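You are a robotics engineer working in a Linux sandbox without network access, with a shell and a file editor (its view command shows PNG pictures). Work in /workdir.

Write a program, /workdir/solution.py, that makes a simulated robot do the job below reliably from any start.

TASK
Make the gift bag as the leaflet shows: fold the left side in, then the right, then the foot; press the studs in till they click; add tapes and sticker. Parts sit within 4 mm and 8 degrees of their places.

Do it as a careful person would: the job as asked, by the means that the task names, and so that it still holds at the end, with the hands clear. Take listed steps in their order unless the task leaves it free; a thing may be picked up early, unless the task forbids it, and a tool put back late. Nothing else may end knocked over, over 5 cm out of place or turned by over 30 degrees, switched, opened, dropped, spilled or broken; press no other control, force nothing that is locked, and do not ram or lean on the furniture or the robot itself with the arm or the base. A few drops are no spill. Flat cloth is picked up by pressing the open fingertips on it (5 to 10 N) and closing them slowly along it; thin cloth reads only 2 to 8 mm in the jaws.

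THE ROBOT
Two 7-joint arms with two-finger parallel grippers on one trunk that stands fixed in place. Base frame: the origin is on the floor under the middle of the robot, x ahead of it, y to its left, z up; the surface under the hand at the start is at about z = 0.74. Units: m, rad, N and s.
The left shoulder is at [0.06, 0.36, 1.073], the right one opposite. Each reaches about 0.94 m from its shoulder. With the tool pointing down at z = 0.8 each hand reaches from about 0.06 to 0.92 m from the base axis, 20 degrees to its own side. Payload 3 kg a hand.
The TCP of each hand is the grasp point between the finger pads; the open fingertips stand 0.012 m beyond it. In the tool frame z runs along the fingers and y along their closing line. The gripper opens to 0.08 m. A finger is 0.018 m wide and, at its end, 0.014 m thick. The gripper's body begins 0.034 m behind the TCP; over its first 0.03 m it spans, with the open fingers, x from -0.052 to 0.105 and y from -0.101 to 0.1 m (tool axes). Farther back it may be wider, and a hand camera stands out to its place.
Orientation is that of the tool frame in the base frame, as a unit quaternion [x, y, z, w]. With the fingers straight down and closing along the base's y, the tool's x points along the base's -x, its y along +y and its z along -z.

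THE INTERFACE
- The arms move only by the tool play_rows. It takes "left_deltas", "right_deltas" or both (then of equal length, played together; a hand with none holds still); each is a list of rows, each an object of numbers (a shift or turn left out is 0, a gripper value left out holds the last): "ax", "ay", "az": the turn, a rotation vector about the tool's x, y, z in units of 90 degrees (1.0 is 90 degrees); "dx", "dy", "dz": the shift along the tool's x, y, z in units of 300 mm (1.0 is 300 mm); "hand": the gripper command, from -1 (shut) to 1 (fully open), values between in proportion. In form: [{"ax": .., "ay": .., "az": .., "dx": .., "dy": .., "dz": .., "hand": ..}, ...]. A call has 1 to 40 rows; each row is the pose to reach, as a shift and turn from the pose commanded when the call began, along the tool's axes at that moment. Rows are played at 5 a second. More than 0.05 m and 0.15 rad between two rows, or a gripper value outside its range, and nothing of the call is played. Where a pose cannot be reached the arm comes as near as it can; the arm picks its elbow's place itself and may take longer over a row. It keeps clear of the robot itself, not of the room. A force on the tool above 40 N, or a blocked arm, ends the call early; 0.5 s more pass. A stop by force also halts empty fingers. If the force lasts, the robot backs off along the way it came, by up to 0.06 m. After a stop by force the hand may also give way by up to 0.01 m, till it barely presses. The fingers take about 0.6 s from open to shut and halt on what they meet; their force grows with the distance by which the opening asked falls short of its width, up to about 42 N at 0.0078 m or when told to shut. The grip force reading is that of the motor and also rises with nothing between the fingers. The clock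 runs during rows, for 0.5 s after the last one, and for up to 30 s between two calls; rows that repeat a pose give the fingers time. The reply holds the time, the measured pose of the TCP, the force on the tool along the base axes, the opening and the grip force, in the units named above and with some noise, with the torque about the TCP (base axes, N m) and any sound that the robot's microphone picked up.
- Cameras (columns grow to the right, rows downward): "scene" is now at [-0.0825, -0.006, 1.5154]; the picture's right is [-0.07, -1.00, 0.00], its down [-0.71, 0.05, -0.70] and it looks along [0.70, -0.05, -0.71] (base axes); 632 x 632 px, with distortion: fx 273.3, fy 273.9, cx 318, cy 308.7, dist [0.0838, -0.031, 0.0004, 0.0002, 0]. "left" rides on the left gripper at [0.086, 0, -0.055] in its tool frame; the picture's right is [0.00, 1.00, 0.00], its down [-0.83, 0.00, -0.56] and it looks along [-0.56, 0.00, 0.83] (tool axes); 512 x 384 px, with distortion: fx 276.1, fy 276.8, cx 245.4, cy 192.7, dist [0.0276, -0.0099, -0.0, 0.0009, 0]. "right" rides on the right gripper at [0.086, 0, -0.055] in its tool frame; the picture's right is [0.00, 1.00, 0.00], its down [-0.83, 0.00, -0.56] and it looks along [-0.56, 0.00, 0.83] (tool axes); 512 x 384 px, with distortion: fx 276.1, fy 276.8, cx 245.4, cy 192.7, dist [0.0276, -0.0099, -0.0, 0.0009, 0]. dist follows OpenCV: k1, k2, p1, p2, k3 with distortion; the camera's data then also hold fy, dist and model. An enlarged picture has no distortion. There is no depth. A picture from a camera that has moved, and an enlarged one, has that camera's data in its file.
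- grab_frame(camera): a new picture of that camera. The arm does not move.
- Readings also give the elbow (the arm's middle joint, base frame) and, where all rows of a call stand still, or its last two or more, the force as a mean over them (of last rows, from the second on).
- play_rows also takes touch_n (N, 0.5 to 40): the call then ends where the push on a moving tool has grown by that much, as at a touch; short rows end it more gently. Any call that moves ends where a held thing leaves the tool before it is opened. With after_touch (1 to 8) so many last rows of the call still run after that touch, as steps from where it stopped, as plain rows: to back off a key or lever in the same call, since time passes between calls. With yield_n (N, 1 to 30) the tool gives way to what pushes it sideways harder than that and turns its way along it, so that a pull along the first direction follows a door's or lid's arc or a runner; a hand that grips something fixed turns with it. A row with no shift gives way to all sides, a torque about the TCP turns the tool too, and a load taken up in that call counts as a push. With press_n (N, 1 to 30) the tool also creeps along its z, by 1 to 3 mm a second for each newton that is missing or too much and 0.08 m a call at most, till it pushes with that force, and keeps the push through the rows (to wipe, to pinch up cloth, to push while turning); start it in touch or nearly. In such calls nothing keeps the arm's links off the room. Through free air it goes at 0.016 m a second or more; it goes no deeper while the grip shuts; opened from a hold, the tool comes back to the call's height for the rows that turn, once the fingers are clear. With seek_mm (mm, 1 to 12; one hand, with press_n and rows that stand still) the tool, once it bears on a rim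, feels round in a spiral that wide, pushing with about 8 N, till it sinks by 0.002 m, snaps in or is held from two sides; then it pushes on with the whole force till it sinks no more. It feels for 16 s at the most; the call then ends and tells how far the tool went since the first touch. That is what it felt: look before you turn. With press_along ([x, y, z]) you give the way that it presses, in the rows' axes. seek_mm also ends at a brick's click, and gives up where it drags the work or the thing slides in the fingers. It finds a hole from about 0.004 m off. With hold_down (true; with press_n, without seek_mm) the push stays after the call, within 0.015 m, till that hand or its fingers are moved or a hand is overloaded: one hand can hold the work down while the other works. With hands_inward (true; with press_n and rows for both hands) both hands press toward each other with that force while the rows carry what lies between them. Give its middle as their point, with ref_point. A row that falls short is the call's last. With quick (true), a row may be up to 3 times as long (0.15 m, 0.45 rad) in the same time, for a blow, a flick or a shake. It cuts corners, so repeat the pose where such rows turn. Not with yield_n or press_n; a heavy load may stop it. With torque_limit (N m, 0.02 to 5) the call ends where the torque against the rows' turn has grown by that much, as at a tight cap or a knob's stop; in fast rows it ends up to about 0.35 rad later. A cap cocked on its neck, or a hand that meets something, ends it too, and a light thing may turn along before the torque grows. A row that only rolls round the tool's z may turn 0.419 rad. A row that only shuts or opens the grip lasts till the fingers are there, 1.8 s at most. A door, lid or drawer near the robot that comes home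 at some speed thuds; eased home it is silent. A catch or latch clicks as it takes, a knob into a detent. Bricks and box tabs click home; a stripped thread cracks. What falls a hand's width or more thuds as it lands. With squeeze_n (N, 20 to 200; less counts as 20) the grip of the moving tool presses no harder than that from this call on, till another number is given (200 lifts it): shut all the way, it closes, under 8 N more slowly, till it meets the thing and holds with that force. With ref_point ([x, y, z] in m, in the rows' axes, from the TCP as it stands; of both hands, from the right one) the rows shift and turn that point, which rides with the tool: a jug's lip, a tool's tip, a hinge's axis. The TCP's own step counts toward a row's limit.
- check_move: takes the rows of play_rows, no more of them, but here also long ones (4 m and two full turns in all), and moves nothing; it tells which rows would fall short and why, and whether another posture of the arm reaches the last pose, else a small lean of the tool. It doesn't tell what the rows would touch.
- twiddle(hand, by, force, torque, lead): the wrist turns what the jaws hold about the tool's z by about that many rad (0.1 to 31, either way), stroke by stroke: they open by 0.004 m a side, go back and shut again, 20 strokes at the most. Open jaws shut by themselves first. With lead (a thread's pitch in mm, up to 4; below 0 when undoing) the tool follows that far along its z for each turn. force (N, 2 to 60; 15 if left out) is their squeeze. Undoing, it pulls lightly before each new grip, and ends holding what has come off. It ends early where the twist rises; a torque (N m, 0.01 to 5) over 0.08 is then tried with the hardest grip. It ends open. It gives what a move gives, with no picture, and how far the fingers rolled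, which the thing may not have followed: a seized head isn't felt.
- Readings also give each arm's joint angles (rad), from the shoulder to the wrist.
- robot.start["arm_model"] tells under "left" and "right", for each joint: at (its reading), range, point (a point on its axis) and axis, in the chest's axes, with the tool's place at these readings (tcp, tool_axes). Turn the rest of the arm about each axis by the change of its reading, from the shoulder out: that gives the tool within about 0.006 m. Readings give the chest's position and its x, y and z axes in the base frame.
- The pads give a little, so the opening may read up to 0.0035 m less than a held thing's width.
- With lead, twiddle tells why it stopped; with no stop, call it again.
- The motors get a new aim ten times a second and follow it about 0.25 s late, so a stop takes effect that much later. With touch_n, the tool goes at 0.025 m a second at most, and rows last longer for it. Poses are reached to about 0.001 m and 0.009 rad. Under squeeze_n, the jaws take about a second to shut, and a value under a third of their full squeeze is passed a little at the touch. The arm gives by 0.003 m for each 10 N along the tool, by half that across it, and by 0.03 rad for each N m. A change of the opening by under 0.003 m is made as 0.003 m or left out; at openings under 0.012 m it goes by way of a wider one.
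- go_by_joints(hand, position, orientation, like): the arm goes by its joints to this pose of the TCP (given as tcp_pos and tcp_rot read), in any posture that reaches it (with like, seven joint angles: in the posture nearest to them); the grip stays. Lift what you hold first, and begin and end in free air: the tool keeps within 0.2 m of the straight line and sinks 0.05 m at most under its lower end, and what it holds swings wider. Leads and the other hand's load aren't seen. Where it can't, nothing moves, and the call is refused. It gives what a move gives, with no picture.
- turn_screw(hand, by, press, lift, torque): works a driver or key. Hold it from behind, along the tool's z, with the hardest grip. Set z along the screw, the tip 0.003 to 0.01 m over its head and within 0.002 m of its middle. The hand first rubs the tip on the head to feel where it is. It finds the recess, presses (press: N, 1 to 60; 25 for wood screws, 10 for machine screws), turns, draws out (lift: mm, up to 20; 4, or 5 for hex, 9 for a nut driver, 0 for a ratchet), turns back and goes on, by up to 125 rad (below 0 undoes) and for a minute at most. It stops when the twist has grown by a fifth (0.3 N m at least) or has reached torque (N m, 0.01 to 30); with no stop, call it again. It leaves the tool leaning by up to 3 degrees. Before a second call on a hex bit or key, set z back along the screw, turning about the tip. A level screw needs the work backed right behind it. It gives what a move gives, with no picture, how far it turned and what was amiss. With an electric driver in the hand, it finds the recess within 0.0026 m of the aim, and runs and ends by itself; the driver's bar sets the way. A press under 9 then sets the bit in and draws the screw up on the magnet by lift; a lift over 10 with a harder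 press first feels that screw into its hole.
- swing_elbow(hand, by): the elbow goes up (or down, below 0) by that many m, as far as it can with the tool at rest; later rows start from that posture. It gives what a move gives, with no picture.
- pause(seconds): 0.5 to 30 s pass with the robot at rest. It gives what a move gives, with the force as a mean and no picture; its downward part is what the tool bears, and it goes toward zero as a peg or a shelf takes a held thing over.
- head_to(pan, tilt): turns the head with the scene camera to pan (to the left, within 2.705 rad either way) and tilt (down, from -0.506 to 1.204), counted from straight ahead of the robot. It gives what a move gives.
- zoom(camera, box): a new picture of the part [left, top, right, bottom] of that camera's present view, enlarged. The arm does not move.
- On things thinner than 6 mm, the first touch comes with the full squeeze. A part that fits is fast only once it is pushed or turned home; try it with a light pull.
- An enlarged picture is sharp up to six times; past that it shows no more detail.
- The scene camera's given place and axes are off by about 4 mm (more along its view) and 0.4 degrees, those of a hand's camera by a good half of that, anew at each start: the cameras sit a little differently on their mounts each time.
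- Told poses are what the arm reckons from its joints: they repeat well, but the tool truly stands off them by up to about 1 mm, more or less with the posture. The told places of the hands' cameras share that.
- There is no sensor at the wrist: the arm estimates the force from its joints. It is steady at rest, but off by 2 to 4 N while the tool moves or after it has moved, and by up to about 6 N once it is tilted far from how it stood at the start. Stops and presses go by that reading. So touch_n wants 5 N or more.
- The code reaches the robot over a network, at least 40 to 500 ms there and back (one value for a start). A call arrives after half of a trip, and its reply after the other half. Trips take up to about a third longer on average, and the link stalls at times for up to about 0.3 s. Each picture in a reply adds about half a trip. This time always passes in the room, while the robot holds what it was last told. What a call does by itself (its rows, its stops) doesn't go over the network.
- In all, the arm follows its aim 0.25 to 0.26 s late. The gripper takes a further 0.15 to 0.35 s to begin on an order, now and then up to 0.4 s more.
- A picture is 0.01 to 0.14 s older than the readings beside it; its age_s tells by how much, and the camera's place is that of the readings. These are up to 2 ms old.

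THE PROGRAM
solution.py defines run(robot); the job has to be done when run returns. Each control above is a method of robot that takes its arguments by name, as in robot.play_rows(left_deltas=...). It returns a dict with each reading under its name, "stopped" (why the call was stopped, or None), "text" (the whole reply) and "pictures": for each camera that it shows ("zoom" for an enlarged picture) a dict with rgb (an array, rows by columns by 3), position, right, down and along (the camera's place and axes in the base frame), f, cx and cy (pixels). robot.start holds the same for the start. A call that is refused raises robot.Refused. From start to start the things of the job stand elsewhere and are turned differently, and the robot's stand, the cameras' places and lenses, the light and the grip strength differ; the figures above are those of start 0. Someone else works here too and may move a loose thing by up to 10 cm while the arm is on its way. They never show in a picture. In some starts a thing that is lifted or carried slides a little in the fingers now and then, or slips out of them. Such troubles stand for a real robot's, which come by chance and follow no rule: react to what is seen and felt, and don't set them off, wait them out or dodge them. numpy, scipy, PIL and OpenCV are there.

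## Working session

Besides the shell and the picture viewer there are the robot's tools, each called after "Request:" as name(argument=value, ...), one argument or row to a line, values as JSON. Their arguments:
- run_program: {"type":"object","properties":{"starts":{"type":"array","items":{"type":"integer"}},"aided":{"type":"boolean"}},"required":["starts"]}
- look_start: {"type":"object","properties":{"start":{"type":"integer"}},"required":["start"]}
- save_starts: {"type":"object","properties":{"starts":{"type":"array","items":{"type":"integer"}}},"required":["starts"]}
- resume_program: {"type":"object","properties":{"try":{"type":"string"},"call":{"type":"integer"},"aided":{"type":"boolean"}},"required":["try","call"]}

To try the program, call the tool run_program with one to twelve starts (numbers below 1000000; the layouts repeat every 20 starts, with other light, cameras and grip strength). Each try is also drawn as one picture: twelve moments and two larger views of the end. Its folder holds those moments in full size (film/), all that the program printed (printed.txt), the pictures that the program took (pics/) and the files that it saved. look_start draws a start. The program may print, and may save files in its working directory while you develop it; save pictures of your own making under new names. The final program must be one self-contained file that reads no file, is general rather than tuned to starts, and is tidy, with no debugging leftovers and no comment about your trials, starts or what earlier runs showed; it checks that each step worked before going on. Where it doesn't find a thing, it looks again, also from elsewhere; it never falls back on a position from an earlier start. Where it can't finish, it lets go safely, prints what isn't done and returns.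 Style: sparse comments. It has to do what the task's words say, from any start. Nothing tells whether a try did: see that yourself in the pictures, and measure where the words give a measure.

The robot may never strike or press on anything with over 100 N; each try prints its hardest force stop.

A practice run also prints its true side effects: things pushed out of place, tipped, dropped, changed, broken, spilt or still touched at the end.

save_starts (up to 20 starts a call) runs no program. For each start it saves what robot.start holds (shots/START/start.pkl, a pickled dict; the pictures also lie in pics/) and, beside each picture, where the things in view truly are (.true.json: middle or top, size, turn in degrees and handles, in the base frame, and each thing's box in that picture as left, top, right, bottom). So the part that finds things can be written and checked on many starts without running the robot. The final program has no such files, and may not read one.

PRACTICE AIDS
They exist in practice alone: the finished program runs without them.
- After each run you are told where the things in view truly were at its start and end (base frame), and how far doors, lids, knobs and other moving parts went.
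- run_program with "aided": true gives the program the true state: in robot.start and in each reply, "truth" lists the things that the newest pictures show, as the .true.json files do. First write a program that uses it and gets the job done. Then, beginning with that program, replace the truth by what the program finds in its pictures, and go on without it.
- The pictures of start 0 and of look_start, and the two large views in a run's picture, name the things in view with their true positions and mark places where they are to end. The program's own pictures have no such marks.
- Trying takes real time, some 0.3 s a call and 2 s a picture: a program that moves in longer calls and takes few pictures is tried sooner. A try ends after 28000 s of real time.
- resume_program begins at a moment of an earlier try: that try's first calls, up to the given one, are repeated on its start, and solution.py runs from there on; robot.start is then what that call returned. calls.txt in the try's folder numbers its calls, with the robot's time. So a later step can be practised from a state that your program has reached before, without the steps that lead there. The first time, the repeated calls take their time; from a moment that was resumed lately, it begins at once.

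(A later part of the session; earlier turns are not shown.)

```bash
cd /workdir && cat src/40_arm.py src/50_table.py
```

```text
# ---------------------------------------------------------------- the robot

TIP = 0.012
WIDE = 0.08
REST_JOINTS = (0.1, -0.59, -0.38, 2.52, -0.22, 1.18, -0.13)


def pointing(yaw=0.0, pitch=0.0, roll=0.0):
    """Tool axes with the fingers down. At no yaw the camera is on the robot's side; pitch raises it."""
    return turn(Z * yaw) @ np.diag([-1.0, 1.0, -1.0]) @ turn(Y * pitch) @ turn(X * roll)


def placing(point, axes, target):
    """The pose that brings a point of the tool to a target."""
    return Pose(target - axes @ np.asarray(point, float), axes)


def hand_boxes(pose, width):
    """The fingers (the first four boxes), the body, the camera and the wrist."""
    fingers = [((-half, side * width / 2, near), (half, side * (width / 2 + thick), far)) for side in (-1, 1)
               for half, thick, near, far in ((0.009, 0.014, -0.012, TIP), (0.011, 0.027, -0.034, -0.012))]
    return [Box(pose, low, high) for low, high in fingers + [((-0.033, -0.102, -0.11), (0.033, 0.102, -0.034)),
                                                            ((0.0, -0.035, -0.11), (0.106, 0.035, -0.034)),
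                                                            ((-0.06, -0.06, -0.26), (0.06, 0.06, -0.11))]]


def surface(boxes, spacing=0.012):
    return np.vstack([box.points(spacing) for box in boxes])


def between(start, way, step):
    """Poses along straight legs, at most `step` apart."""
    poses = []
    for a, b in zip([start] + way, way):
        twist = a.turn_to(b)
        count = int(max(np.linalg.norm(b.at - a.at) / step, np.linalg.norm(twist) / min(0.14, 20 * step)) + 0.999) or 1
        poses += [Pose(a.at + (b.at - a.at) * k / count, a.axes @ turn(twist * k / count)) for k in range(1, count + 1)]
    return poses


class Arm:
    def __init__(self, rig, side, sign):
        self.rig, self.side, self.sign = rig, side, sign
        self.shoulder = np.array([0.06, 0.36 * sign, 1.073])
        self.rest = Pose((0.42, 0.48 * sign, 1.1), pointing())
        self.aim = self.pose

    def read(self, name):
        return self.rig.readings[f"{self.side}_{name}"]

    @property
    def pose(self):
        return Pose(self.read("tcp_pos"), Rotation.from_quat(self.read("tcp_rot")).as_matrix())

    @property
    def width(self):
        return self.read("width")

    @property
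    def load(self):
        return self.read("contact_force")[2]

    def links(self):
        """Points round the upper arm and round the forearm."""
        ball = 0.085 * np.array([unit(corner) for corner in product((-1, 0, 1), repeat=3)])
        joints = self.shoulder, np.array(self.read("elbow")), self.pose.world(-0.207 * Z)
        return [np.vstack([a + ball, b + ball]) for a, b in zip(joints, joints[1:])]

    def settle(self):
        """Brings the elbow of a resting arm back over its shoulder, out of the head's view."""
        if np.abs(np.subtract(self.read("joint angles"), REST_JOINTS)).max() > 0.45:
            self.rig.call("go_by_joints", hand=self.side, position=self.rest.at.tolist(),
                          orientation=Rotation.from_matrix(self.rest.axes).as_quat().tolist(), like=list(REST_JOINTS))
            self.aim = self.pose

    def yaw(self, pose):
        """The hand's turn about the vertical, within the range that its wrist has."""
        _, _, z, w = Rotation.from_matrix(pose.axes @ pointing().T).as_quat()
        return wrap(2 * np.arctan2(z, w), -1.22 * self.sign)

    def span(self, pose):
        x, y, z = pose.local(self.shoulder)
        return np.hypot(np.hypot(x, y) - 0.088, z + 0.207)

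    def slack(self, pose):
        """How far the wrist is from the limits of its reach; from the near one, also with the hand lifted."""
        return min(0.715 - self.span(pose), self.span(pose) - 0.185, self.span(pose + Z * 0.1) - 0.185)

    def can_turn(self, pose):
        return -3.45 < self.sign * (self.yaw(pose) - azimuth(pose.world(-0.207 * Z) - self.shoulder)) < 1.9

    def row(self, pose, width):
        numbers = np.r_[self.aim.local(pose.at) / 0.3, self.aim.turn_to(pose) / (np.pi / 2)]
        row = dict(zip(("dx", "dy", "dz", "ax", "ay", "az"), numbers.tolist()))
        return row if width is None else {**row, "hand": float(2 * width / WIDE - 1)}

    def move(self, *way, step=0.045, width=None, **options):
        self.rig.play({self: list(way)}, step, {self: width}, **options)

    def grip(self, width):
        self.move(self.aim, width=width)

    def press(self, touch, force):
        """Comes down to a pose in which the tool just touches, and bears on it with about that force."""
        self.move(touch + Z * 0.005, step=0.012)
        idle, depth = self.load, 0.0
        while self.load - idle < force - 2.0:
            if depth > 0.018:
                raise Trouble("the hand finds nothing to press on")
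            depth += max(0.0002 * (force - max(self.load - idle, 0.0)), 0.0008)
            self.move(touch + Z * -depth, step=0.002)

    def route(self, goal, cloud, low):
        """A way to a pose that keeps over the obstacles, and at least at height `low`."""
        start, yaws = self.aim, (self.yaw(self.aim), self.yaw(goal))
        if apart(start.at, goal.at) < 0.02 and np.linalg.norm(start.turn_to(goal)) < 0.1:
            return [goal]

        def room(poses):
            return min(clearance(hand_boxes(pose, self.width), cloud) for pose in poses)

        wanted = min(0.025, room([start, goal]) - 0.002)
        for top in low + np.array([0.0, 0.05, 0.1, 0.17, 0.27]):
            way = [pose + Z * max(top - pose.at[2], 0.0) for pose in (start, goal)]
            if abs(yaws[1] - yaws[0]) > 2.0:
                middle = Pose((way[0].at + way[1].at) / 2, pointing(np.mean(yaws)))
                way.insert(1, middle)
            if room(between(way[0], way[1:], 0.03)) >= wanted:
                break
        return way + [goal]


class Rig:
    """The robot's calls, with the latest readings and how the cameras sit."""

    def __init__(self, robot):
        self.robot, self.readings, self.clicks = robot, robot.start, 0
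        self.arms = self.left, self.right = Arm(self, "left", 1), Arm(self, "right", -1)
        self.mounts = {camera: np.zeros(6) for camera in ("left", "right", "scene")}
        self.tints, self.gaze = {}, None
        self.lenses = {camera: View(robot.start["pictures"][camera], camera, np.zeros(6)) for camera in self.mounts}

    def call(self, name, **arguments):
        try:
            reply = getattr(self.robot, name)(**arguments)
        except self.robot.Refused as refusal:
            raise Trouble(f"{name} was refused: {refusal}") from None
        if "left_tcp_pos" in reply:
            self.readings = reply
        self.clicks += any(line.startswith("heard") and ("snap" in line or "click" in line) for line in reply["text"].splitlines())
        return reply

    def play(self, ways, step, widths, **options):
        """Moves hands along their ways. A hand's width is one for all rows, or one for each."""
        tracks = {arm: between(arm.aim, way, step) for arm, way in ways.items()}
        length = max(map(len, tracks.values()))
        for first in range(0, length, 40):
            numbers = range(first, min(first + 40, length))
            rows = {f"{arm.side}_deltas": [arm.row(nth(track, k), nth(np.atleast_1d(widths.get(arm)), k)) for k in numbers]
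                    for arm, track in tracks.items()}
            stopped = self.call("play_rows", **rows, **options)["stopped"]
            for arm, track in tracks.items():
                arm.aim = arm.pose if stopped else nth(track, numbers[-1])
            if stopped:
                raise Trouble(f"the move stopped ({stopped})")

    def travel(self, goals, cloud, low, widths):
        """Takes hands through free air and checks that they got there."""
        for limit in (0.0015, 0.004):
            self.play({arm: arm.route(goal, cloud, low) for arm, goal in goals.items()}, 0.045, widths)
            goals = {arm: goal for arm, goal in goals.items()
                     if np.linalg.norm(arm.pose.at - goal.at) + 0.08 * np.linalg.norm(arm.pose.turn_to(goal)) > limit + 0.001}
            if not goals:
                return
            for arm in goals:
                arm.aim = arm.pose
        raise Trouble("a hand doesn't get to its place")

    def turn_head(self, gaze):
        if gaze != self.gaze:
            self.call("head_to", pan=gaze[0], tilt=gaze[1])
            self.gaze, self.lenses["scene"] = gaze, self.picture("scene")

    def picture(self, camera, around=None):
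        """A new view, enlarged round some points if they are given. What the arms cover is hidden in it."""
        if around is None:
            picture = self.call("grab_frame", camera=camera)["pictures"][camera]
        else:
            lens = self.lenses[camera]
            if camera != "scene":
                around = lens.told.world(CAMERA.local(getattr(self, camera).pose.local(around)))
            pixels, size = lens.project(around), np.array(lens.hidden.shape[::-1])
            half = size * np.clip(np.max(np.ptp(pixels, axis=0) / size), 0.17, 0.99) / 2
            middle = np.clip((pixels.min(0) + pixels.max(0)) / 2, half, size - half)
            picture = self.call("zoom", camera=camera, box=np.r_[middle - half, middle + half].astype(int).tolist())["pictures"]["zoom"]
        view = View(picture, camera, self.mounts[camera], self.tints.get(camera))
        self.tints.setdefault(camera, view.tint)
        boxes = [box for arm in self.arms for box in hand_boxes(arm.pose, arm.width)[:4 if arm.side == camera else None]]
        links = [link for arm in self.arms if arm.side != camera for link in arm.links()]
        view.hidden = view.cover([box.points(0.04) for box in boxes] + links, 4)
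        return view


# ---------------------------------------------------------------- keeping track of the table

GAZES = ((0.0, 0.9), (0.0, 0.75), (0.25, 0.9), (-0.25, 0.9))


class Workplace:
    """Knows where things lie, looks at them, and moves the hands among them."""

    def __init__(self, robot):
        self.rig = Rig(robot)
        self.left, self.right = self.rig.arms
        self.table_z, self.table, self.overview = TABLE_Z, None, None
        self.sheet, self.fixtures, self.studs = None, {}, []
        self.unsure_flap, self.held = None, None
        self.filled, self.carrying, self.flaws = [], {}, []

    def fixed(self):
        """Points on the fixtures, on the strips' free ends and on the wall behind the table."""
        boxes = list(self.fixtures.values())
        if "tape holder" in self.fixtures:
            boxes.append(Box(self.fixtures["tape holder"].pose, (-0.052, -0.08, RACK_TOP), (0.0, 0.08, RACK_TOP)))
        back = self.table[:, 0].max() + 0.01
        wall = Box(Pose(Z * self.table_z, np.eye(3)), (back, -0.7, 0.0), (back, 0.7, 0.45))
        return np.vstack([box.points(0.012) for box in boxes] + [wall.points(0.04)])

    def obstacles(self, but=None):
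        studs = [Stud(place).points() for place in self.studs if but is None or apart(place, but) > 0.012]
        return np.vstack([self.fixed()] + studs)

    def bag_boxes(self, sheet):
        frame = Pose(sheet.centre, np.c_[sheet.u, sheet.v, Z])
        return sheet.boxes() + [Box(frame, (u - 0.007, v - 0.007, 0), (u + 0.007, v + 0.007, 0.015)) for u, v in self.filled]

    def everything(self):
        if self.sheet is None:
            return NO_POINTS
        return np.vstack([self.obstacles(), surface(self.bag_boxes(self.sheet))])

    def travel(self, arm, goal, width=None, low=0.07):
        """Takes one hand to a pose while the other rests."""
        other = self.left if arm is self.right else self.right
        self.park([other])
        self.rig.travel({arm: goal}, self.everything(), self.table_z + low, {arm: width})

    def park(self, arms):
        goals = {arm: arm.rest for arm in arms if np.linalg.norm(arm.aim.at - arm.rest.at) > 0.005}
        if goals:
            low = self.table_z + (0.1 if self.sheet else 0.36)
            self.rig.travel(goals, self.everything(), low, {})
        for arm in goals:
            arm.settle()

    def picture(self, camera, around=None):
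        """A view in which all that lies beyond the table is hidden."""
        view = self.rig.picture(camera, around)
        rows, columns = np.indices(view.hidden.shape)[:, ::4, ::4]
        ground = view.meet(view.rays(np.dstack([columns, rows]).astype(float)), self.table_z)
        beyond = (depth_in(self.table, ground) < 0).reshape(rows.shape).astype(np.uint8)
        view.hidden |= cv2.resize(beyond, view.hidden.shape[::-1], interpolation=cv2.INTER_NEAREST) > 0
        return view

    def survey(self):
        """Parks the hands and maps the table with the head's camera."""
        self.park(self.rig.arms)
        for gaze in GAZES:
            self.rig.turn_head(gaze)
            view = self.overview = self.rig.picture("scene", WORK_AREA)
            self.table = find_table(view, self.table_z)
            view.hidden = view.hidden | ~view.cover([self.table], 1)
            if self.locate_sheet(view):
                break
        else:
            raise Trouble("the sheet isn't to be seen")
        unseen = view.hidden
        view.hidden = unseen | view.cover(self.sheet.faces(), 2)
        for name in FIXTURES:
            box = find_fixture(view, name, self.table_z, self.fixtures.get(name))
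            if box:
                self.fixtures[name] = box
                view.hidden |= view.cover([box.points()], 1)
        view.hidden = unseen
        self.studs = []
        self.note_studs(view, 0.3)
        if len(self.studs) + len(self.filled) < len(STUD_PLACES):
            near_holder = list(product(self.sheet.centre[0] + np.array([-0.15, 0.15]), (-0.2, 0.48), [self.table_z]))
            self.note_studs(self.picture("scene", np.array(near_holder)), 0.15)

    def locate_sheet(self, view):
        if self.sheet is None:
            anywhere = [Sheet([*WORK_AREA.mean(0)[:2], self.table_z + 0.001, yaw, *OPEN_ANGLES]) for yaw in (-np.pi / 2, np.pi / 2)]
            searches = [(anywhere, 0.5, np.pi / 2)]
        else:
            flap = self.unsure_flap
            states = [self.sheet] if flap is None else [self.sheet.bent(flap, a) for a in (OPEN_ANGLES[flap], 1.8, 2.55, 3.05)]
            searches = [(states, 0.13, 0.56), (states, 0.45, 1.2)]
        for guesses, span, swing in searches:
            sheet, share = find_sheet(view, guesses, span, swing)
            if self.unsure_flap is not None:
                sheet, share = fit_sheet([view], read_angle([view], sheet, self.unsure_flap))
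            if share > 0.4:
                self.sheet = sheet
                return True
        return False

    def note_studs(self, view, least):
        """Adds the loose studs that a view shows."""
        printed = [box for name, box in self.fixtures.items() if name != "tape holder"]
        for place, _ in gold_patches(view, self.table_z + 0.009, least):
            known = self.studs + [self.sheet.at(u, v) for u, v in self.filled]
            if (depth_in(self.table, place) > 0 and all(apart(place, spot) > 0.015 for spot in known)
                    and not any(box.blocks(view.eye.at, place[None], -0.002 * (box.low[1] < 0))[0] for box in printed)):
                self.studs.append(place)

    def viewpoint(self, arm, target, distance, yaw, taken=()):
        """A free pose near that yaw from which the hand's camera has the target in its middle, or None."""
        cloud = self.everything()
        for change, pitch, factor in sorted(product((0, -0.25, 0.25, -0.5, 0.5), (0, -0.2, 0.2, -0.4), (1.0, 1.2)),
                                            key=lambda option: abs(option[0]) + abs(option[1]) + option[2]):
            pose = placing(CAMERA.world(Z * distance * factor), pointing(yaw + change, pitch), target)
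            if (arm.slack(pose) > 0.02 and arm.can_turn(pose) and clearance(hand_boxes(pose, WIDE), cloud) > 0.02
                    and all(abs(wrap(yaw + change - other)) > 0.6 for other in taken)):
                return pose
        return None

    def viewpoints(self, arm, target, distance, yaws, width=None):
        """Takes a hand in turn to each side of a target that it can get to."""
        taken = []
        for yaw in yaws:
            pose = self.viewpoint(arm, target, distance, yaw, taken)
            if pose is not None:
                self.travel(arm, pose, width)
                taken.append(arm.yaw(pose))
                yield pose

    def looks(self, arm, *arguments, **options):
        return (self.picture(arm.side) for _ in self.viewpoints(arm, *arguments, **options))

    def calibrate(self):
        """Finds how the three cameras sit and how high the table is, by looking at the sheet from all sides."""
        self.survey()
        sheet = self.sheet
        views = [self.picture("scene", np.vstack(sheet.faces()) + 0.2 * (np.vstack(sheet.faces()) - sheet.centre))]
        for arm in self.rig.arms:
            views += self.looks(arm, sheet.centre, 0.3, arm.sign * np.array([-1.2, 0.0, 1.2]), width=WIDE)
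        mounts, sheet, shares = fit_mounts(views, sheet)
        if len(mounts) < 3 or min(shares) < 0.45:
            raise Trouble("the views of the sheet don't agree")
        self.rig.mounts, self.sheet, self.table_z = mounts, sheet, sheet.centre[2] - 0.001

    def refit(self, views, reaches=(0.012, 0.005, 0.0025)):
        """Corrects the sheet's place from close views."""
        sheet, share = fit_sheet(views, self.sheet, reaches)
        if share < 0.45:
            raise Trouble("the sheet isn't where it was")
        self.sheet = sheet

    def confirm_sheet(self, arm):
        seen, share = fit_sheet([self.picture(arm.side)], self.sheet, (0.005, 0.0025))
        if share < 0.45 or apart(seen.centre, self.sheet.centre) > 0.006:
            raise Trouble("the sheet has moved")

    def free_shift(self, cloud, sheets, hands, supports, clutter=NO_POINTS):
        """The shortest shift of the sheet that leaves room for a step. Gives it, its cost, and the room as things are.

        The step takes the sheet through `sheets` and the arms through `hands` (arm, pose, width); `supports` must stay on the table.
        """
        crowd = np.vstack([cloud, clutter])
        own, swept = self.bag_boxes(self.sheet), [box for sheet in sheets for box in self.bag_boxes(sheet)]
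        tools = [box for _, pose, width in hands for box in hand_boxes(pose, width)]

        def room(shift, floor):
            margin = min([depth_in(self.table, supports + shift).min() - 0.01] + [arm.slack(pose + shift) for arm, pose, _ in hands])
            for boxes, points in ((swept, crowd - shift), (tools, cloud - shift)):
                for box in boxes:
                    if margin < floor:
                        return margin
                    margin = min(margin, box.gap(points))
            return margin

        best, least = np.zeros(3), np.inf
        snug = min(clearance(own, cloud), 0.004) - 0.001
        for shift in sorted((X * x + Y * y for x, y in product(np.arange(-20, 21) / 100, np.arange(-30, 31) / 100)), key=np.linalg.norm):
            length = np.linalg.norm(shift)
            if length > least:
                break
            cost = length + 12 * max(0.022 - room(shift, 0.022 - (least - length) / 12), 0.0)
            if cost < least and all(clearance(own, cloud - shift * part) >= snug for part in (0.15, 0.3, 0.5, 0.75)):
                best, least = shift, cost
        return best, least, room(np.zeros(3), -1.0)

    def drag(self, shift):
        """Slides the sheet along the table under shut fingertips."""
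        layers = 0.0013 * np.sum(self.sheet.angles > 2.0)
        touch = placing(Z * TIP, pointing(), self.sheet.at(0, -0.005, layers))
        arm = max((arm for arm in self.rig.arms if arm not in self.carrying),
                  key=lambda arm: min(arm.slack(touch), arm.slack(touch + shift)))
        self.travel(arm, touch + Z * 0.09, 0.0)
        self.refit([self.picture(arm.side)])
        arm.press(touch, 15.0)
        arm.move(arm.aim + shift * 1.08, step=0.012)
        arm.move(arm.aim + Z * 0.012, arm.aim + Z * 0.05, step=0.012)
        self.sheet = self.sheet.moved(self.sheet.centre + shift, self.sheet.yaw)
        self.survey()
```

```bash
cd /workdir && cat src/55_loose.py src/60_fold.py
```

```text
# ---------------------------------------------------------------- loose studs

STUD_WIDTH = 0.024


class Tidier(Workplace):
    def examine(self, near):
        """Looks closely at a stud from two sides or more."""
        self.studs = [place for place in self.studs if apart(place, near) > 0.012] + [near]
        views, places, screens = [], [], self.sheet.boxes()[:3] + list(self.fixtures.values())
        for _ in self.viewpoints(self.left, near, 0.19, (0.0, -1.3, 1.3, -2.5), STUD_WIDTH):
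            view = self.picture("left", square(near, 0.04))
            found = [place for place, _ in gold_patches(view, near[2], 0.4) if apart(place, near) < 0.035]
            if found:
                views, places = views[-2:] + [view], places[-2:] + [min(found, key=lambda place: apart(place, near))]
                near = self.studs[-1] = crossing([view.eye.at for view in views], places, near)
                stud = fit_stud(views, near, screens) if len(views) > 1 else None
                if stud:
                    self.studs[-1] = stud.centre
                    return stud
            elif depth_in(self.table, near) < 0 or clearance(screens, near[None]) > 0.04:
                break
        self.studs.pop()
        raise Trouble("the stud isn't to be seen there")

    def grasp_plan(self, stud):
        """The best pose in which to take a stud by its head, and the room that it leaves."""
        level = abs(stud.axis[2]) > 0.999
        yaws = [(yaw, 0.0005 * abs(yaw)) for yaw in np.arange(-15, 7) * np.pi / 12] if level else [
            (azimuth(-stud.axis), 0.0), (azimuth(stud.axis), 0.005)]
        cloud = np.vstack([self.obstacles(but=stud.centre), surface(self.sheet.boxes()[:3], 0.006)])
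        cloud = cloud[cloud[:, 2] > stud.centre[2] - 0.003]
        height = stud.extent(-Z)
        options = []
        for (yaw, penalty), pitch in product(yaws, rad([0, -12, 12, -24, 24])):
            across = -0.003 if stud.tilt + pitch > rad(20) else 0.002 if pitch < -0.3 else 0.0
            below = height - 0.001 - (0.009 + np.sign(pitch) * across) * abs(np.sin(pitch))
            depth = max(0.008, TIP - below / np.cos(pitch))
            pose = placing((across, 0, depth), pointing(yaw, pitch), stud.centre)
            if self.left.can_turn(pose):
                room = min(self.left.slack(pose), *(clearance(hand_boxes(pose + pose.axes[:, 2] * -lift, STUD_WIDTH), cloud)
                                                    for lift in (0.0, 0.02)))
                options.append((min(room, 0.008) - penalty - 0.012 * abs(pitch) - 1.5 * (depth - 0.008), room, pose))
        if not options:
            raise Trouble("the hand can't turn to the stud")
        _, room, pose = max(options, key=lambda option: option[0])
        return pose, room

    def pick(self, stud):
        arm = self.left
        pose, room = self.grasp_plan(stud)
        if room < 0.001 and self.free_from_sheet(stud, pose):
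            stud = self.examine(stud.centre)
            pose, room = self.grasp_plan(stud)
        back = -pose.axes[:, 2]
        self.travel(arm, pose + back * 0.055, STUD_WIDTH, 0.06)
        view = self.picture("left")
        if not any(apart(place, stud.centre) < 0.005 for place, _ in gold_patches(view, stud.centre[2], 0.3)):
            raise Trouble("the stud has gone")
        arm.move(pose + back * 0.015, step=0.02)
        arm.move(pose, step=0.006)
        arm.grip(0.0)
        self.studs = [place for place in self.studs if apart(place, stud.centre) > 0.012]
        self.held = Stud(pose.local(stud.centre) * (1, 0, 1), stud.axis @ pose.axes * (1, 0, 1))
        arm.move(pose + back * 0.015, pose + back * 0.04, step=0.015)
        if not self.holds_stud():
            raise Trouble("the fingers missed the stud")

    def holds_stud(self):
        if not 0.008 < self.left.width < 0.018:
            self.held = None
        return self.held is not None

    def free_from_sheet(self, stud, pose):
        """Drags the sheet off a stud that it crowds. Tells whether it did."""
        if depth_in(self.sheet.faces()[3], stud.centre) > -0.02 or stud.centre[2] > self.table_z + 0.013:
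            return False
        column = np.vstack([stud.centre + 0.02 * heading(k) + Z * h for k in np.arange(12) * np.pi / 6 for h in np.arange(5) / 100])
        shift, _, room = self.free_shift(self.obstacles(), [self.sheet], [], self.sheet.points(3, 0.5 * Sheet.PANEL), column)
        if room > 0.005 or not shift.any():
            return False
        self.drag(shift)
        return True

    def righting_pitch(self):
        """The tool's pitch at which the held stud stands upright."""
        return wrap(np.arctan2(self.held.axis[0], -self.held.axis[2]), rad(30))

    def set_aside(self):
        """Sets the held stud firmly down on a free spot, as near to upright as the wrist can bring it. Gives the spot."""
        arm, held = self.left, self.held
        pitch = self.righting_pitch()
        pitch = 0.0 if pitch < rad(-28) else pitch if pitch < rad(62) else min(pitch - rad(35), rad(68))
        axes = pointing(np.pi / 2 if pitch > rad(26) else 0.0, pitch)
        height = self.table_z + Stud(Z, axes @ held.axis).extent(-Z) - 0.0017
        cloud, holder = self.everything(), self.fixtures.get("stud holder")
        remote = max(self.sheet.centre[1] + 0.3, holder.pose.at[1] + 0.07 if holder else 0.0)

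        def cost(spot):
            pose = placing(held.centre, axes, spot)
            room = min(np.hypot(*(cloud - spot)[:, :2].T).min() - 0.035, depth_in(self.table, spot) - 0.08, arm.slack(pose) - 0.03,
                       clearance(hand_boxes(pose, STUD_WIDTH), cloud))
            return apart(spot, arm.aim.at) + 30 * max(0.015 - room, 0.0) + 3 * max(remote - spot[1], 0.0) + (not arm.can_turn(pose))

        spot = min((np.array([x, y, height]) for x, y in product(np.arange(0.36, 0.8, 0.02), np.arange(0.1, 0.45, 0.02))), key=cost)
        pose = placing(held.centre, axes, spot)
        self.travel(arm, pose + Z * 0.035, low=0.05)
        arm.move(pose + Z * 0.008, step=0.012)
        arm.move(pose, step=0.002)
        arm.grip(STUD_WIDTH)
        self.held = None
        arm.move(pose + Z * 0.015, pose + Z * 0.05, step=0.012)
        self.studs.append(spot + Z * 0.002)
        return self.studs[-1]

    def make_room(self, needs):
        """Clears studs away and drags the sheet till `needs()`, the last arguments of free_shift, are met."""
        for _ in range(10):
            crowding = [place for place in self.studs if max(depth_in(face, place) for face in self.sheet.faces()) > -0.02]
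            crowding.sort(key=lambda place: apart(place, self.sheet.centre))
            if not crowding:
                shift, cost, room = self.free_shift(self.obstacles(), *needs())
                if room > 0.01:
                    return
                if self.studs and cost > self.free_shift(self.fixed(), *needs())[1] + 0.08:
                    crowding = sorted(self.studs, key=lambda place: -self.free_shift(
                        np.vstack([self.fixed(), Stud(place).points()]), *needs())[1])
                elif np.linalg.norm(shift) > 0.008:
                    self.drag(shift)
                elif room > 0.002:
                    return
                else:
                    break
            if crowding:
                self.pick(self.examine(crowding[0]))
                self.set_aside()
                self.survey()
        raise Trouble("there is no room round the sheet")


# ---------------------------------------------------------------- folding

LEAN = rad(35)
# The fingertip's way round a fold line: degrees and distance.
SIDE_SWEEP = ((8, 0.105), (10, 0.082), (25, 0.078), (45, 0.075), (70, 0.065), (90, 0.055), (110, 0.045), (130, 0.035), (145, 0.03))
FOOT_SWEEP = ((13, 0.055), (20, 0.036), (40, 0.034), (70, 0.032), (90, 0.03), (110, 0.028), (130, 0.025), (145, 0.024))
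# For each flap: where the other hand holds, where along the fold line the fingers go, their opening, and how far inside the line they crease.
FOLDS = (((0.06, 0.02, 0.0), (0.0, -0.03), 0.05, 0.004),
         ((-0.055, -0.03, 0.001), (0.0, 0.02), 0.05, 0.0035),
         ((0.01, 0.02, 0.002), (-0.02, 0.0), 0.03, 0.0037))
HOLD_WIDTH = 0.05
FOLDED = rad([160, 160, 154])


class Folder(Tidier):
    def turn_plan(self, corner, angle):
        """Pushing a side flap's edge near a corner swings the sheet round a point on its far side."""
        sheet = self.sheet
        pivot = sheet.centre - 0.115 * unit(sheet.at(0.145 * corner[0], HALF_V * corner[1]) - sheet.centre)
        start = sheet.at(0.145 * corner[0], (HALF_V + 0.012) * corner[1], 0.008)
        angles = np.linspace(-0.05 * np.sign(angle), angle, 2 + int(abs(angle) / 0.12))
        fingers = [placing(Z * TIP, pointing(), pivot + turn(Z * a) @ (start - pivot)) for a in angles]
        sheets = [sheet.moved(pivot + turn(Z * a) @ (sheet.centre - pivot), sheet.yaw + a) for a in np.linspace(0, angle, 4)]
        arm = max(self.rig.arms, key=lambda arm: min(map(arm.slack, fingers)))
        supports = np.array([state.centre + 0.04 * heading(k * np.pi / 2) for state in sheets for k in range(4)])
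        return sheets, [(arm, pose, 0.0) for pose in fingers], supports

    def square_up(self):
        """Turns the open sheet till its foot faces the robot."""
        for _ in range(14):
            error = wrap(-np.pi / 2 - self.sheet.yaw)
            if abs(error) < rad(8):
                return
            angle = np.clip(error, -0.62, 0.62)
            corner = min(((side, -side * np.sign(angle)) for side in (-1, 1)),
                         key=lambda corner: self.free_shift(self.fixed(), *self.turn_plan(corner, angle))[1])
            self.make_room(lambda: self.turn_plan(corner, angle))
            sheets, hands, _ = self.turn_plan(corner, angle)
            arm, fingers = hands[0][0], [pose for _, pose, _ in hands]
            self.travel(arm, fingers[0] + Z * 0.1, 0.0)
            arm.move(fingers[0] + Z * 0.03)
            arm.move(*fingers, step=0.012)
            arm.move(fingers[-2], fingers[-2] + Z * 0.08, step=0.02)
            self.sheet = sheets[-1]
            self.survey()
        raise Trouble("the sheet won't turn")

    def fold_plan(self, flap):
        """The holding and the folding arm, the pose in which the one holds, and the other's poses up to the crease."""
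        sheet = self.sheet
        spot, along, _, inset = FOLDS[flap]
        holder, folder = (self.left, self.right) if flap == RIGHT_FLAP else (self.right, self.left)
        low_edge, high_edge = (-0.009, 0, TIP), (0.009, 0, TIP)
        hold = placing(low_edge, pointing(azimuth(-holder.sign * sheet.u), LEAN), sheet.at(*spot))
        hinge, out = sheet.hinge(flap)
        hinge = hinge + sheet.u * along[0] + sheet.v * along[1] + Z * 0.001
        axes = pointing(azimuth(out), LEAN)
        sweep = [placing(high_edge, axes, hinge + distance * (out * np.cos(rad(angle)) + Z * np.sin(rad(angle))))
                 for angle, distance in (FOOT_SWEEP if flap == FOOT_FLAP else SIDE_SWEEP)]
        sweep += [placing(low_edge, axes, hinge - out * reach + Z * height) for reach, height in ((0.01, 0.0055), (inset, 0.0))]
        return holder, folder, hold, sweep

    def fold_needs(self, flap):
        holder, folder, hold, sweep = self.fold_plan(flap)
        hands = [(holder, hold, HOLD_WIDTH)] + [(folder, pose, FOLDS[flap][2]) for pose in sweep[:2] + sweep[-1:]]
        return [self.sheet], hands, self.sheet.points(3, 0.9 * Sheet.PANEL)

    def fold(self, flap):
        """One hand holds the panel while the other sweeps the flap over and creases it."""
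        self.make_room(lambda: self.fold_needs(flap))
        holder, folder, hold, sweep = self.fold_plan(flap)
        out = self.sheet.hinge(flap)[1]
        back = {holder: -holder.sign * self.sheet.u * 0.06 + Z * 0.11, folder: out * 0.01 + Z * 0.11}
        self.rig.travel({holder: hold + back[holder], folder: sweep[0] + back[folder]}, self.everything(), self.table_z + 0.13,
                        {holder: HOLD_WIDTH, folder: FOLDS[flap][2]})
        self.refit([self.picture(arm.side) for arm in (holder, folder)])
        _, _, hold, sweep = self.fold_plan(flap)
        holder.move(hold + Z * 0.02)
        holder.press(hold, 14.0)
        self.confirm_sheet(folder)
        self.unsure_flap = flap
        folder.move(sweep[0] + Z * 0.03)
        folder.move(*sweep[:-1], step=0.008)
        folder.press(sweep[-1], 25.0)
        self.rig.call("pause", seconds=1.0)
        self.sheet = self.sheet.bent(flap, rad(174))
        for arm, away in ((folder, out * 0.08), (holder, back[holder])):
            arm.move(arm.aim + Z * 0.02, step=0.01)
            arm.move(arm.aim + away * (1, 1, 0) + Z * 0.09)

    def is_folded(self, flap):
        """Looks at how a flap lies; at the foot, whose rise the head can't see, from the side."""
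        self.survey()
        if flap == FOOT_FLAP and self.sheet.angles[flap] > 0.85:
            views = list(self.looks(self.left, self.sheet.at(0, -0.06), 0.26, (-0.9, 0.9), width=WIDE))
            self.sheet = self.sheet.bent(flap, rad(166))
            self.refit(views)
            angle = foot_angle(views, self.sheet) if len(views) == 2 else None
            self.sheet = self.sheet.bent(flap, angle or rad(100))
        self.unsure_flap = None
        return self.sheet.angles[flap] > FOLDED[flap]
```

```bash
cd /workdir && cat src/70_studs.py src/80_tapes.py
```

```text
# ---------------------------------------------------------------- setting the studs

class StudSetter(Folder):
    def find_stud(self):
        """The place of a loose stud; where the head shows none, the hand's camera looks round."""
        if not self.studs:
            self.survey()
        for u, v in product((-0.25, 0.0, -0.42, 0.22), (0.0, 0.12)):
            if self.studs:
                break
            for view in self.looks(self.left, self.sheet.at(u, v), 0.32, (-1.3, 1.3), width=WIDE):
                self.note_studs(view, 0.2)
        if not self.studs:
            raise Trouble("no loose stud is to be seen")
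        return min(self.studs, key=lambda place: apart(place, self.sheet.at(0, -0.09)))

    def fetch_stud(self):
        """Ends with a stud held straight, pin down."""
        place = self.find_stud()
        for _ in range(7):
            self.pick(self.examine(place))
            if abs(self.righting_pitch()) < rad(7) and abs(self.left.aim.axes[2, 0]) < 0.05:
                return
            place = self.set_aside()
        raise Trouble("the stud won't stand upright")

    def stud_pose(self, place, head=(0, 0, 0.008)):
        """The pose in which a held stud's pin meets the socket."""
        return placing(head, pointing(self.sheet.yaw + np.pi / 2), self.sheet.at(*place, 0.0107))

    def stud_needs(self):
        hands = [(self.left, self.stud_pose(place), STUD_WIDTH) for place in STUD_PLACES]
        return [self.sheet], hands, self.sheet.points(3, 0.9 * Sheet.PANEL)

    def push_home(self, touch):
        """Pushes harder by steps till it clicks. Tells whether it did."""
        arm, clicks, depth = self.left, self.rig.clicks, 0.007
        arm.move(touch + Z * 0.014, step=0.012)
        arm.move(touch + Z * 0.003, step=0.003)
        idle = arm.load
        try:
            while self.rig.clicks == clicks and depth < 0.02 and arm.load - idle < 34:
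                arm.move(touch + Z * -depth, step=0.002)
                depth += 0.002
        except Trouble:
            pass
        arm.move(touch + Z * -0.001, step=0.004)
        return self.rig.clicks > clicks

    def set_stud(self, place):
        arm = self.left
        self.make_room(self.stud_needs)
        self.fetch_stud()
        self.travel(arm, self.stud_pose(place, self.held.centre) + Z * 0.05, low=0.06)
        view = self.picture("left")
        self.refit([view])
        if not self.holds_stud():
            raise Trouble("the stud slipped out")
        clicked = self.push_home(self.stud_pose(place, self.held.centre))
        arm.grip(STUD_WIDTH)
        self.held = None
        arm.move(arm.aim + Z * 0.015, arm.aim + Z * 0.06, step=0.015)
        if not clicked:
            stud = self.examine(self.sheet.at(*place, 0.01))
            if apart(stud.centre, self.sheet.at(*place)) > 0.003 or stud.tilt > rad(12):
                raise Trouble("the stud missed its socket")
            top = placing(Z * TIP, pointing(), stud.centre + Z * 0.005)
            self.travel(arm, top + Z * 0.03, 0.0)
            clicked = self.push_home(top)
            arm.move(top + Z * 0.05)
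            if not clicked:
                raise Trouble("the stud doesn't click")
            self.studs.pop()
        self.filled.append(place)


# ---------------------------------------------------------------- the tapes and the sticker

PINCH = (0, 0, 0.0135)
# While a strip is laid, its pinched joint goes round its far end: degrees of the strip and of the hand's roll.
LAY_SWEEP = ((64, 28), (55, 24), (46, 12), (32, 8), (21, 10), (11, 12))
BAG_TOP = 0.0033
FIRST_GAP = 0.02


class BagMaker(StudSetter):
    def label_on_rack(self, label):
        if "tape holder" not in self.fixtures:
            raise Trouble("the tape holder isn't to be seen")
        rack = self.fixtures["tape holder"].pose
        score, pose = find_label(self.overview, label, rack.world((-0.02, 0, RACK_TOP)), azimuth(rack.axes[:, 0]), 0.08, 0.001)
        if score < 0.15:
            raise Trouble(f"no {label[0]} is on the holder")
        return pose

    @staticmethod
    def pinch_steps(label, pose):
        """Poses and openings in which the lower finger lifts the free end round its joint, without sliding on the glue."""
        tab, axes = label[2] / 3, pointing(azimuth(pose.axes[:, 1]), roll=rad(30))
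        pinch = placing(PINCH, axes, pose.world((-tab / 2, 0, 0)))
        steps = [(pinch + axes[:, 2] * tab * (1 - np.cos(a)), 2 * tab * np.sin(a)) for a in rad([54, 45, 36, 28, 20, 0])]
        return [(steps[0][0], 0.05)] + steps

    def lay_poses(self, label):
        _, _, length, _, v = label
        radius = 2 * length / 3 - 0.0004
        return [placing(PINCH, pointing(self.sheet.yaw + np.pi / 2, roll=rad(roll)),
                        self.sheet.at(length / 2 - radius * np.cos(rad(angle)), v, BAG_TOP + radius * np.sin(rad(angle))))
                for angle, roll in LAY_SWEEP]

    def label_needs(self, label):
        sheet, poses = self.sheet, self.lay_poses(label)
        supports = np.array([sheet.at(u, v) for u in (-0.05, 0.07) for v in (min(label[4], 0.0) - 0.035, 0.09)])
        needs = [[sheet], [(self.right, poses[k], 0.04) for k in (0, 3, 5)] + [(self.right, self.pinning(label), 0.052)], supports]
        if self.right not in self.carrying:
            needs.append(surface(hand_boxes(*self.pinch_steps(label, self.label_on_rack(label))[0]), 0.02) + Z * 0.008)
        return needs

    def peel(self, label):
        """Pinches the free end of a strip and peels it off the holder."""
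        self.survey()
        self.make_room(lambda: self.label_needs(label))
        arm, pose = self.right, self.label_on_rack(label)
        yaw = azimuth(pose.axes[:, 1])
        for view in self.looks(arm, pose.at, 0.2, (yaw, yaw - 1.2), width=0.05):
            score, pose = find_label(view, label, pose.at, yaw - np.pi / 2, 0.02, 0.0004)
            if score > 0.2:
                break
        else:
            raise Trouble(f"the {label[0]} isn't where it was")
        steps = self.pinch_steps(label, pose)
        pinch = steps[-1][0]
        self.travel(arm, pinch + pinch.axes[:, 2] * -0.03, 0.05, 0.12)
        for goal, width in steps:
            arm.move(goal, step=0.01, width=width)
        self.carrying[arm] = label
        arm.move(*[pinch + pose.axes @ (ahead, 0, rise) for ahead, rise in ((0, 0.008), (0.005, 0.02), (0.01, 0.06))], step=0.005)

    def landing_miss(self, label, stage):
        """How far from its place a strip's far end rests on the bag, which it slides on till it lies flat."""
        _, _, length, width, v = label
        sheet, miss = self.sheet, np.zeros(3)
        corner = sheet.at(length / 2, v - width / 2, BAG_TOP)
        view = self.picture("right", square(corner, 0.04))
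        end, side = (sheet.v, 0.85 * width, sheet.u), (Z * np.tan(rad(LAY_SWEEP[stage][0] - 10)) - sheet.u, 0.2 * length, -sheet.v)
        for along, extent, out in (end, side, end, side):
            runs = np.linspace(0.002, extent, 11)
            points = corner + miss + along * runs[:, None]
            pixels, normals = view.normals(points, points + 0.001 * along, points - 0.005 * out)
            found, good = view.edges(view.strip, pixels, normals, 0.008 * view.scale(corner))
            if good.sum() > 4:
                offsets = (view.meet(view.rays(found), points[:, 2:]) - points) @ out
                miss += out * siegelslopes(offsets[good], runs[good])[1]
        return miss

    def lay(self, label):
        """Sets the hanging end down and lays the rest of the strip after it."""
        arm = self.right
        if arm not in self.carrying:
            return
        self.make_room(lambda: self.label_needs(label))
        self.refit(list(self.looks(arm, self.sheet.at(0, -0.01), 0.26, [0.0])))
        poses = self.lay_poses(label)
        self.travel(arm, poses[0] + Z * 0.02, low=0.11)
        self.confirm_sheet(arm)
        arm.move(*poses[:3], step=0.004)
        # Most of a miss at the steep stage comes from the strip having crept out of the jaws.
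        shift = poses[2].axes[:, 2] * -0.9 * (self.landing_miss(label, 2) @ self.sheet.u)
        arm.move(poses[2] + shift, poses[3] + shift, step=0.003)
        for _ in range(3):
            miss = self.landing_miss(label, 3)
            shift -= miss
            if np.linalg.norm(miss) < 0.001:
                break
            arm.move(poses[3] + shift, step=0.003)
        arm.move(*[pose + shift for pose in poses[3:]], step=0.003)
        del self.carrying[arm]
        self.let_go(label)

    def pinning(self, label):
        axes = pointing(self.sheet.yaw + np.pi / 2, roll=rad(-5))
        return placing((0, -FIRST_GAP / 2 - 0.014, TIP), axes, self.sheet.at(label[2] / 6 + 0.005, label[4], BAG_TOP))

    def let_go(self, label):
        """Opens the jaws clear of the bag. Then one finger holds the far end down while the other leaves the glue."""
        arm = self.right
        arm.grip(FIRST_GAP)
        arm.press(self.pinning(label), 7.0)
        arm.move(arm.aim, arm.aim + arm.aim.axes[:, 1] * 0.018, step=0.002, width=np.linspace(FIRST_GAP + 0.004, FIRST_GAP + 0.036, 9))
        arm.move(arm.aim + Z * 0.05, step=0.004)

    def label_error(self, label):
        """A strip's pose on the bag and how far it is from its place (m, rad), or None if it isn't there."""
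        for view in self.looks(self.right, self.sheet.at(0, label[4] / 2), 0.26, (0.0, 1.2), width=WIDE):
            sheet, share = find_sheet(view, [self.sheet], 0.06, 0.24)
            place = sheet.at(0, label[4], 0.003)
            score, pose = find_label(view, label, place, sheet.yaw, 0.025, 0.0005)
            if share > 0.45 and score > 0.2:
                self.sheet = sheet
                return pose, apart(pose.at, place), abs(wrap(azimuth(pose.axes[:, 0]) - sheet.yaw))
        return None

    def smooth(self, label):
        """Checks where a strip lies and presses it down all along."""
        arm, found = self.right, self.label_error(label)
        if found is None:
            raise Trouble(f"the {label[0]} isn't on the bag")
        pose, offset, twist = found
        spots = [placing(Z * TIP, pointing(azimuth(pose.axes[:, 1])), pose.world((part * label[2] / 3, 0, 0))) for part in (1, 0, -1)]
        self.travel(arm, spots[0] + Z * 0.03, 0.0)
        arm.move(*[spot + Z * height for spot in spots for height in (0.008, -0.004, -0.004, -0.004, 0.008)], step=0.004)
        arm.move(arm.aim + Z * 0.05)
        if offset > 0.004 or twist > rad(8):
            self.flaws.append(f"the {label[0]} lies {1000 * offset:.0f} mm and {deg(twist):.0f} degrees off")

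    def finish_flap(self, flap):
        for _ in range(3):
            if self.is_folded(flap):
                return
            if flap == LEFT_FLAP and self.sheet.angles[flap] < 1.0:
                self.square_up()
            self.fold(flap)
        if not self.is_folded(flap):
            raise Trouble("the flap springs back")

    def recover(self):
        """Lets go safely and gets both hands clear."""
        for arm in self.rig.arms:
            if arm.aim.at[2] < self.table_z + 0.08:
                arm.move(arm.aim + Z * 0.02, arm.aim + Z * 0.05, step=0.01)
        if self.holds_stud():
            self.set_aside()
        self.survey()

    def attempt(self, name, step, *arguments):
        for _ in range(5):
            try:
                return step(*arguments) or True
            except Trouble as trouble:
                print(f"{name}: {trouble}")
            try:
                self.recover()
            except Trouble as trouble:
                print(f"getting clear: {trouble}")
        return False

    def steps(self):
        yield "finding the sheet", self.calibrate
        for flap, name in enumerate(FLAP_NAMES):
            yield f"folding the {name}", self.finish_flap, flap
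        for k, place in enumerate(STUD_PLACES):
            yield f"setting stud {k + 1}", self.set_stud, place
        for label, (verb, step) in product(LABELS, (("taking", self.peel), ("laying", self.lay), ("smoothing", self.smooth))):
            yield f"{verb} the {label[0]}", step, label

    def make(self):
        """Does the steps in their order. Gives what isn't done."""
        steps = list(self.steps())
        while steps and self.attempt(*steps[0]):
            steps.pop(0)
        self.attempt("parking", self.park, self.rig.arms)
        return self.flaws + [step[0] for step in steps]


def run(robot):
    undone = BagMaker(robot).make()
    print("Not done: " + "; ".join(undone) if undone else "The gift bag is made.")
```

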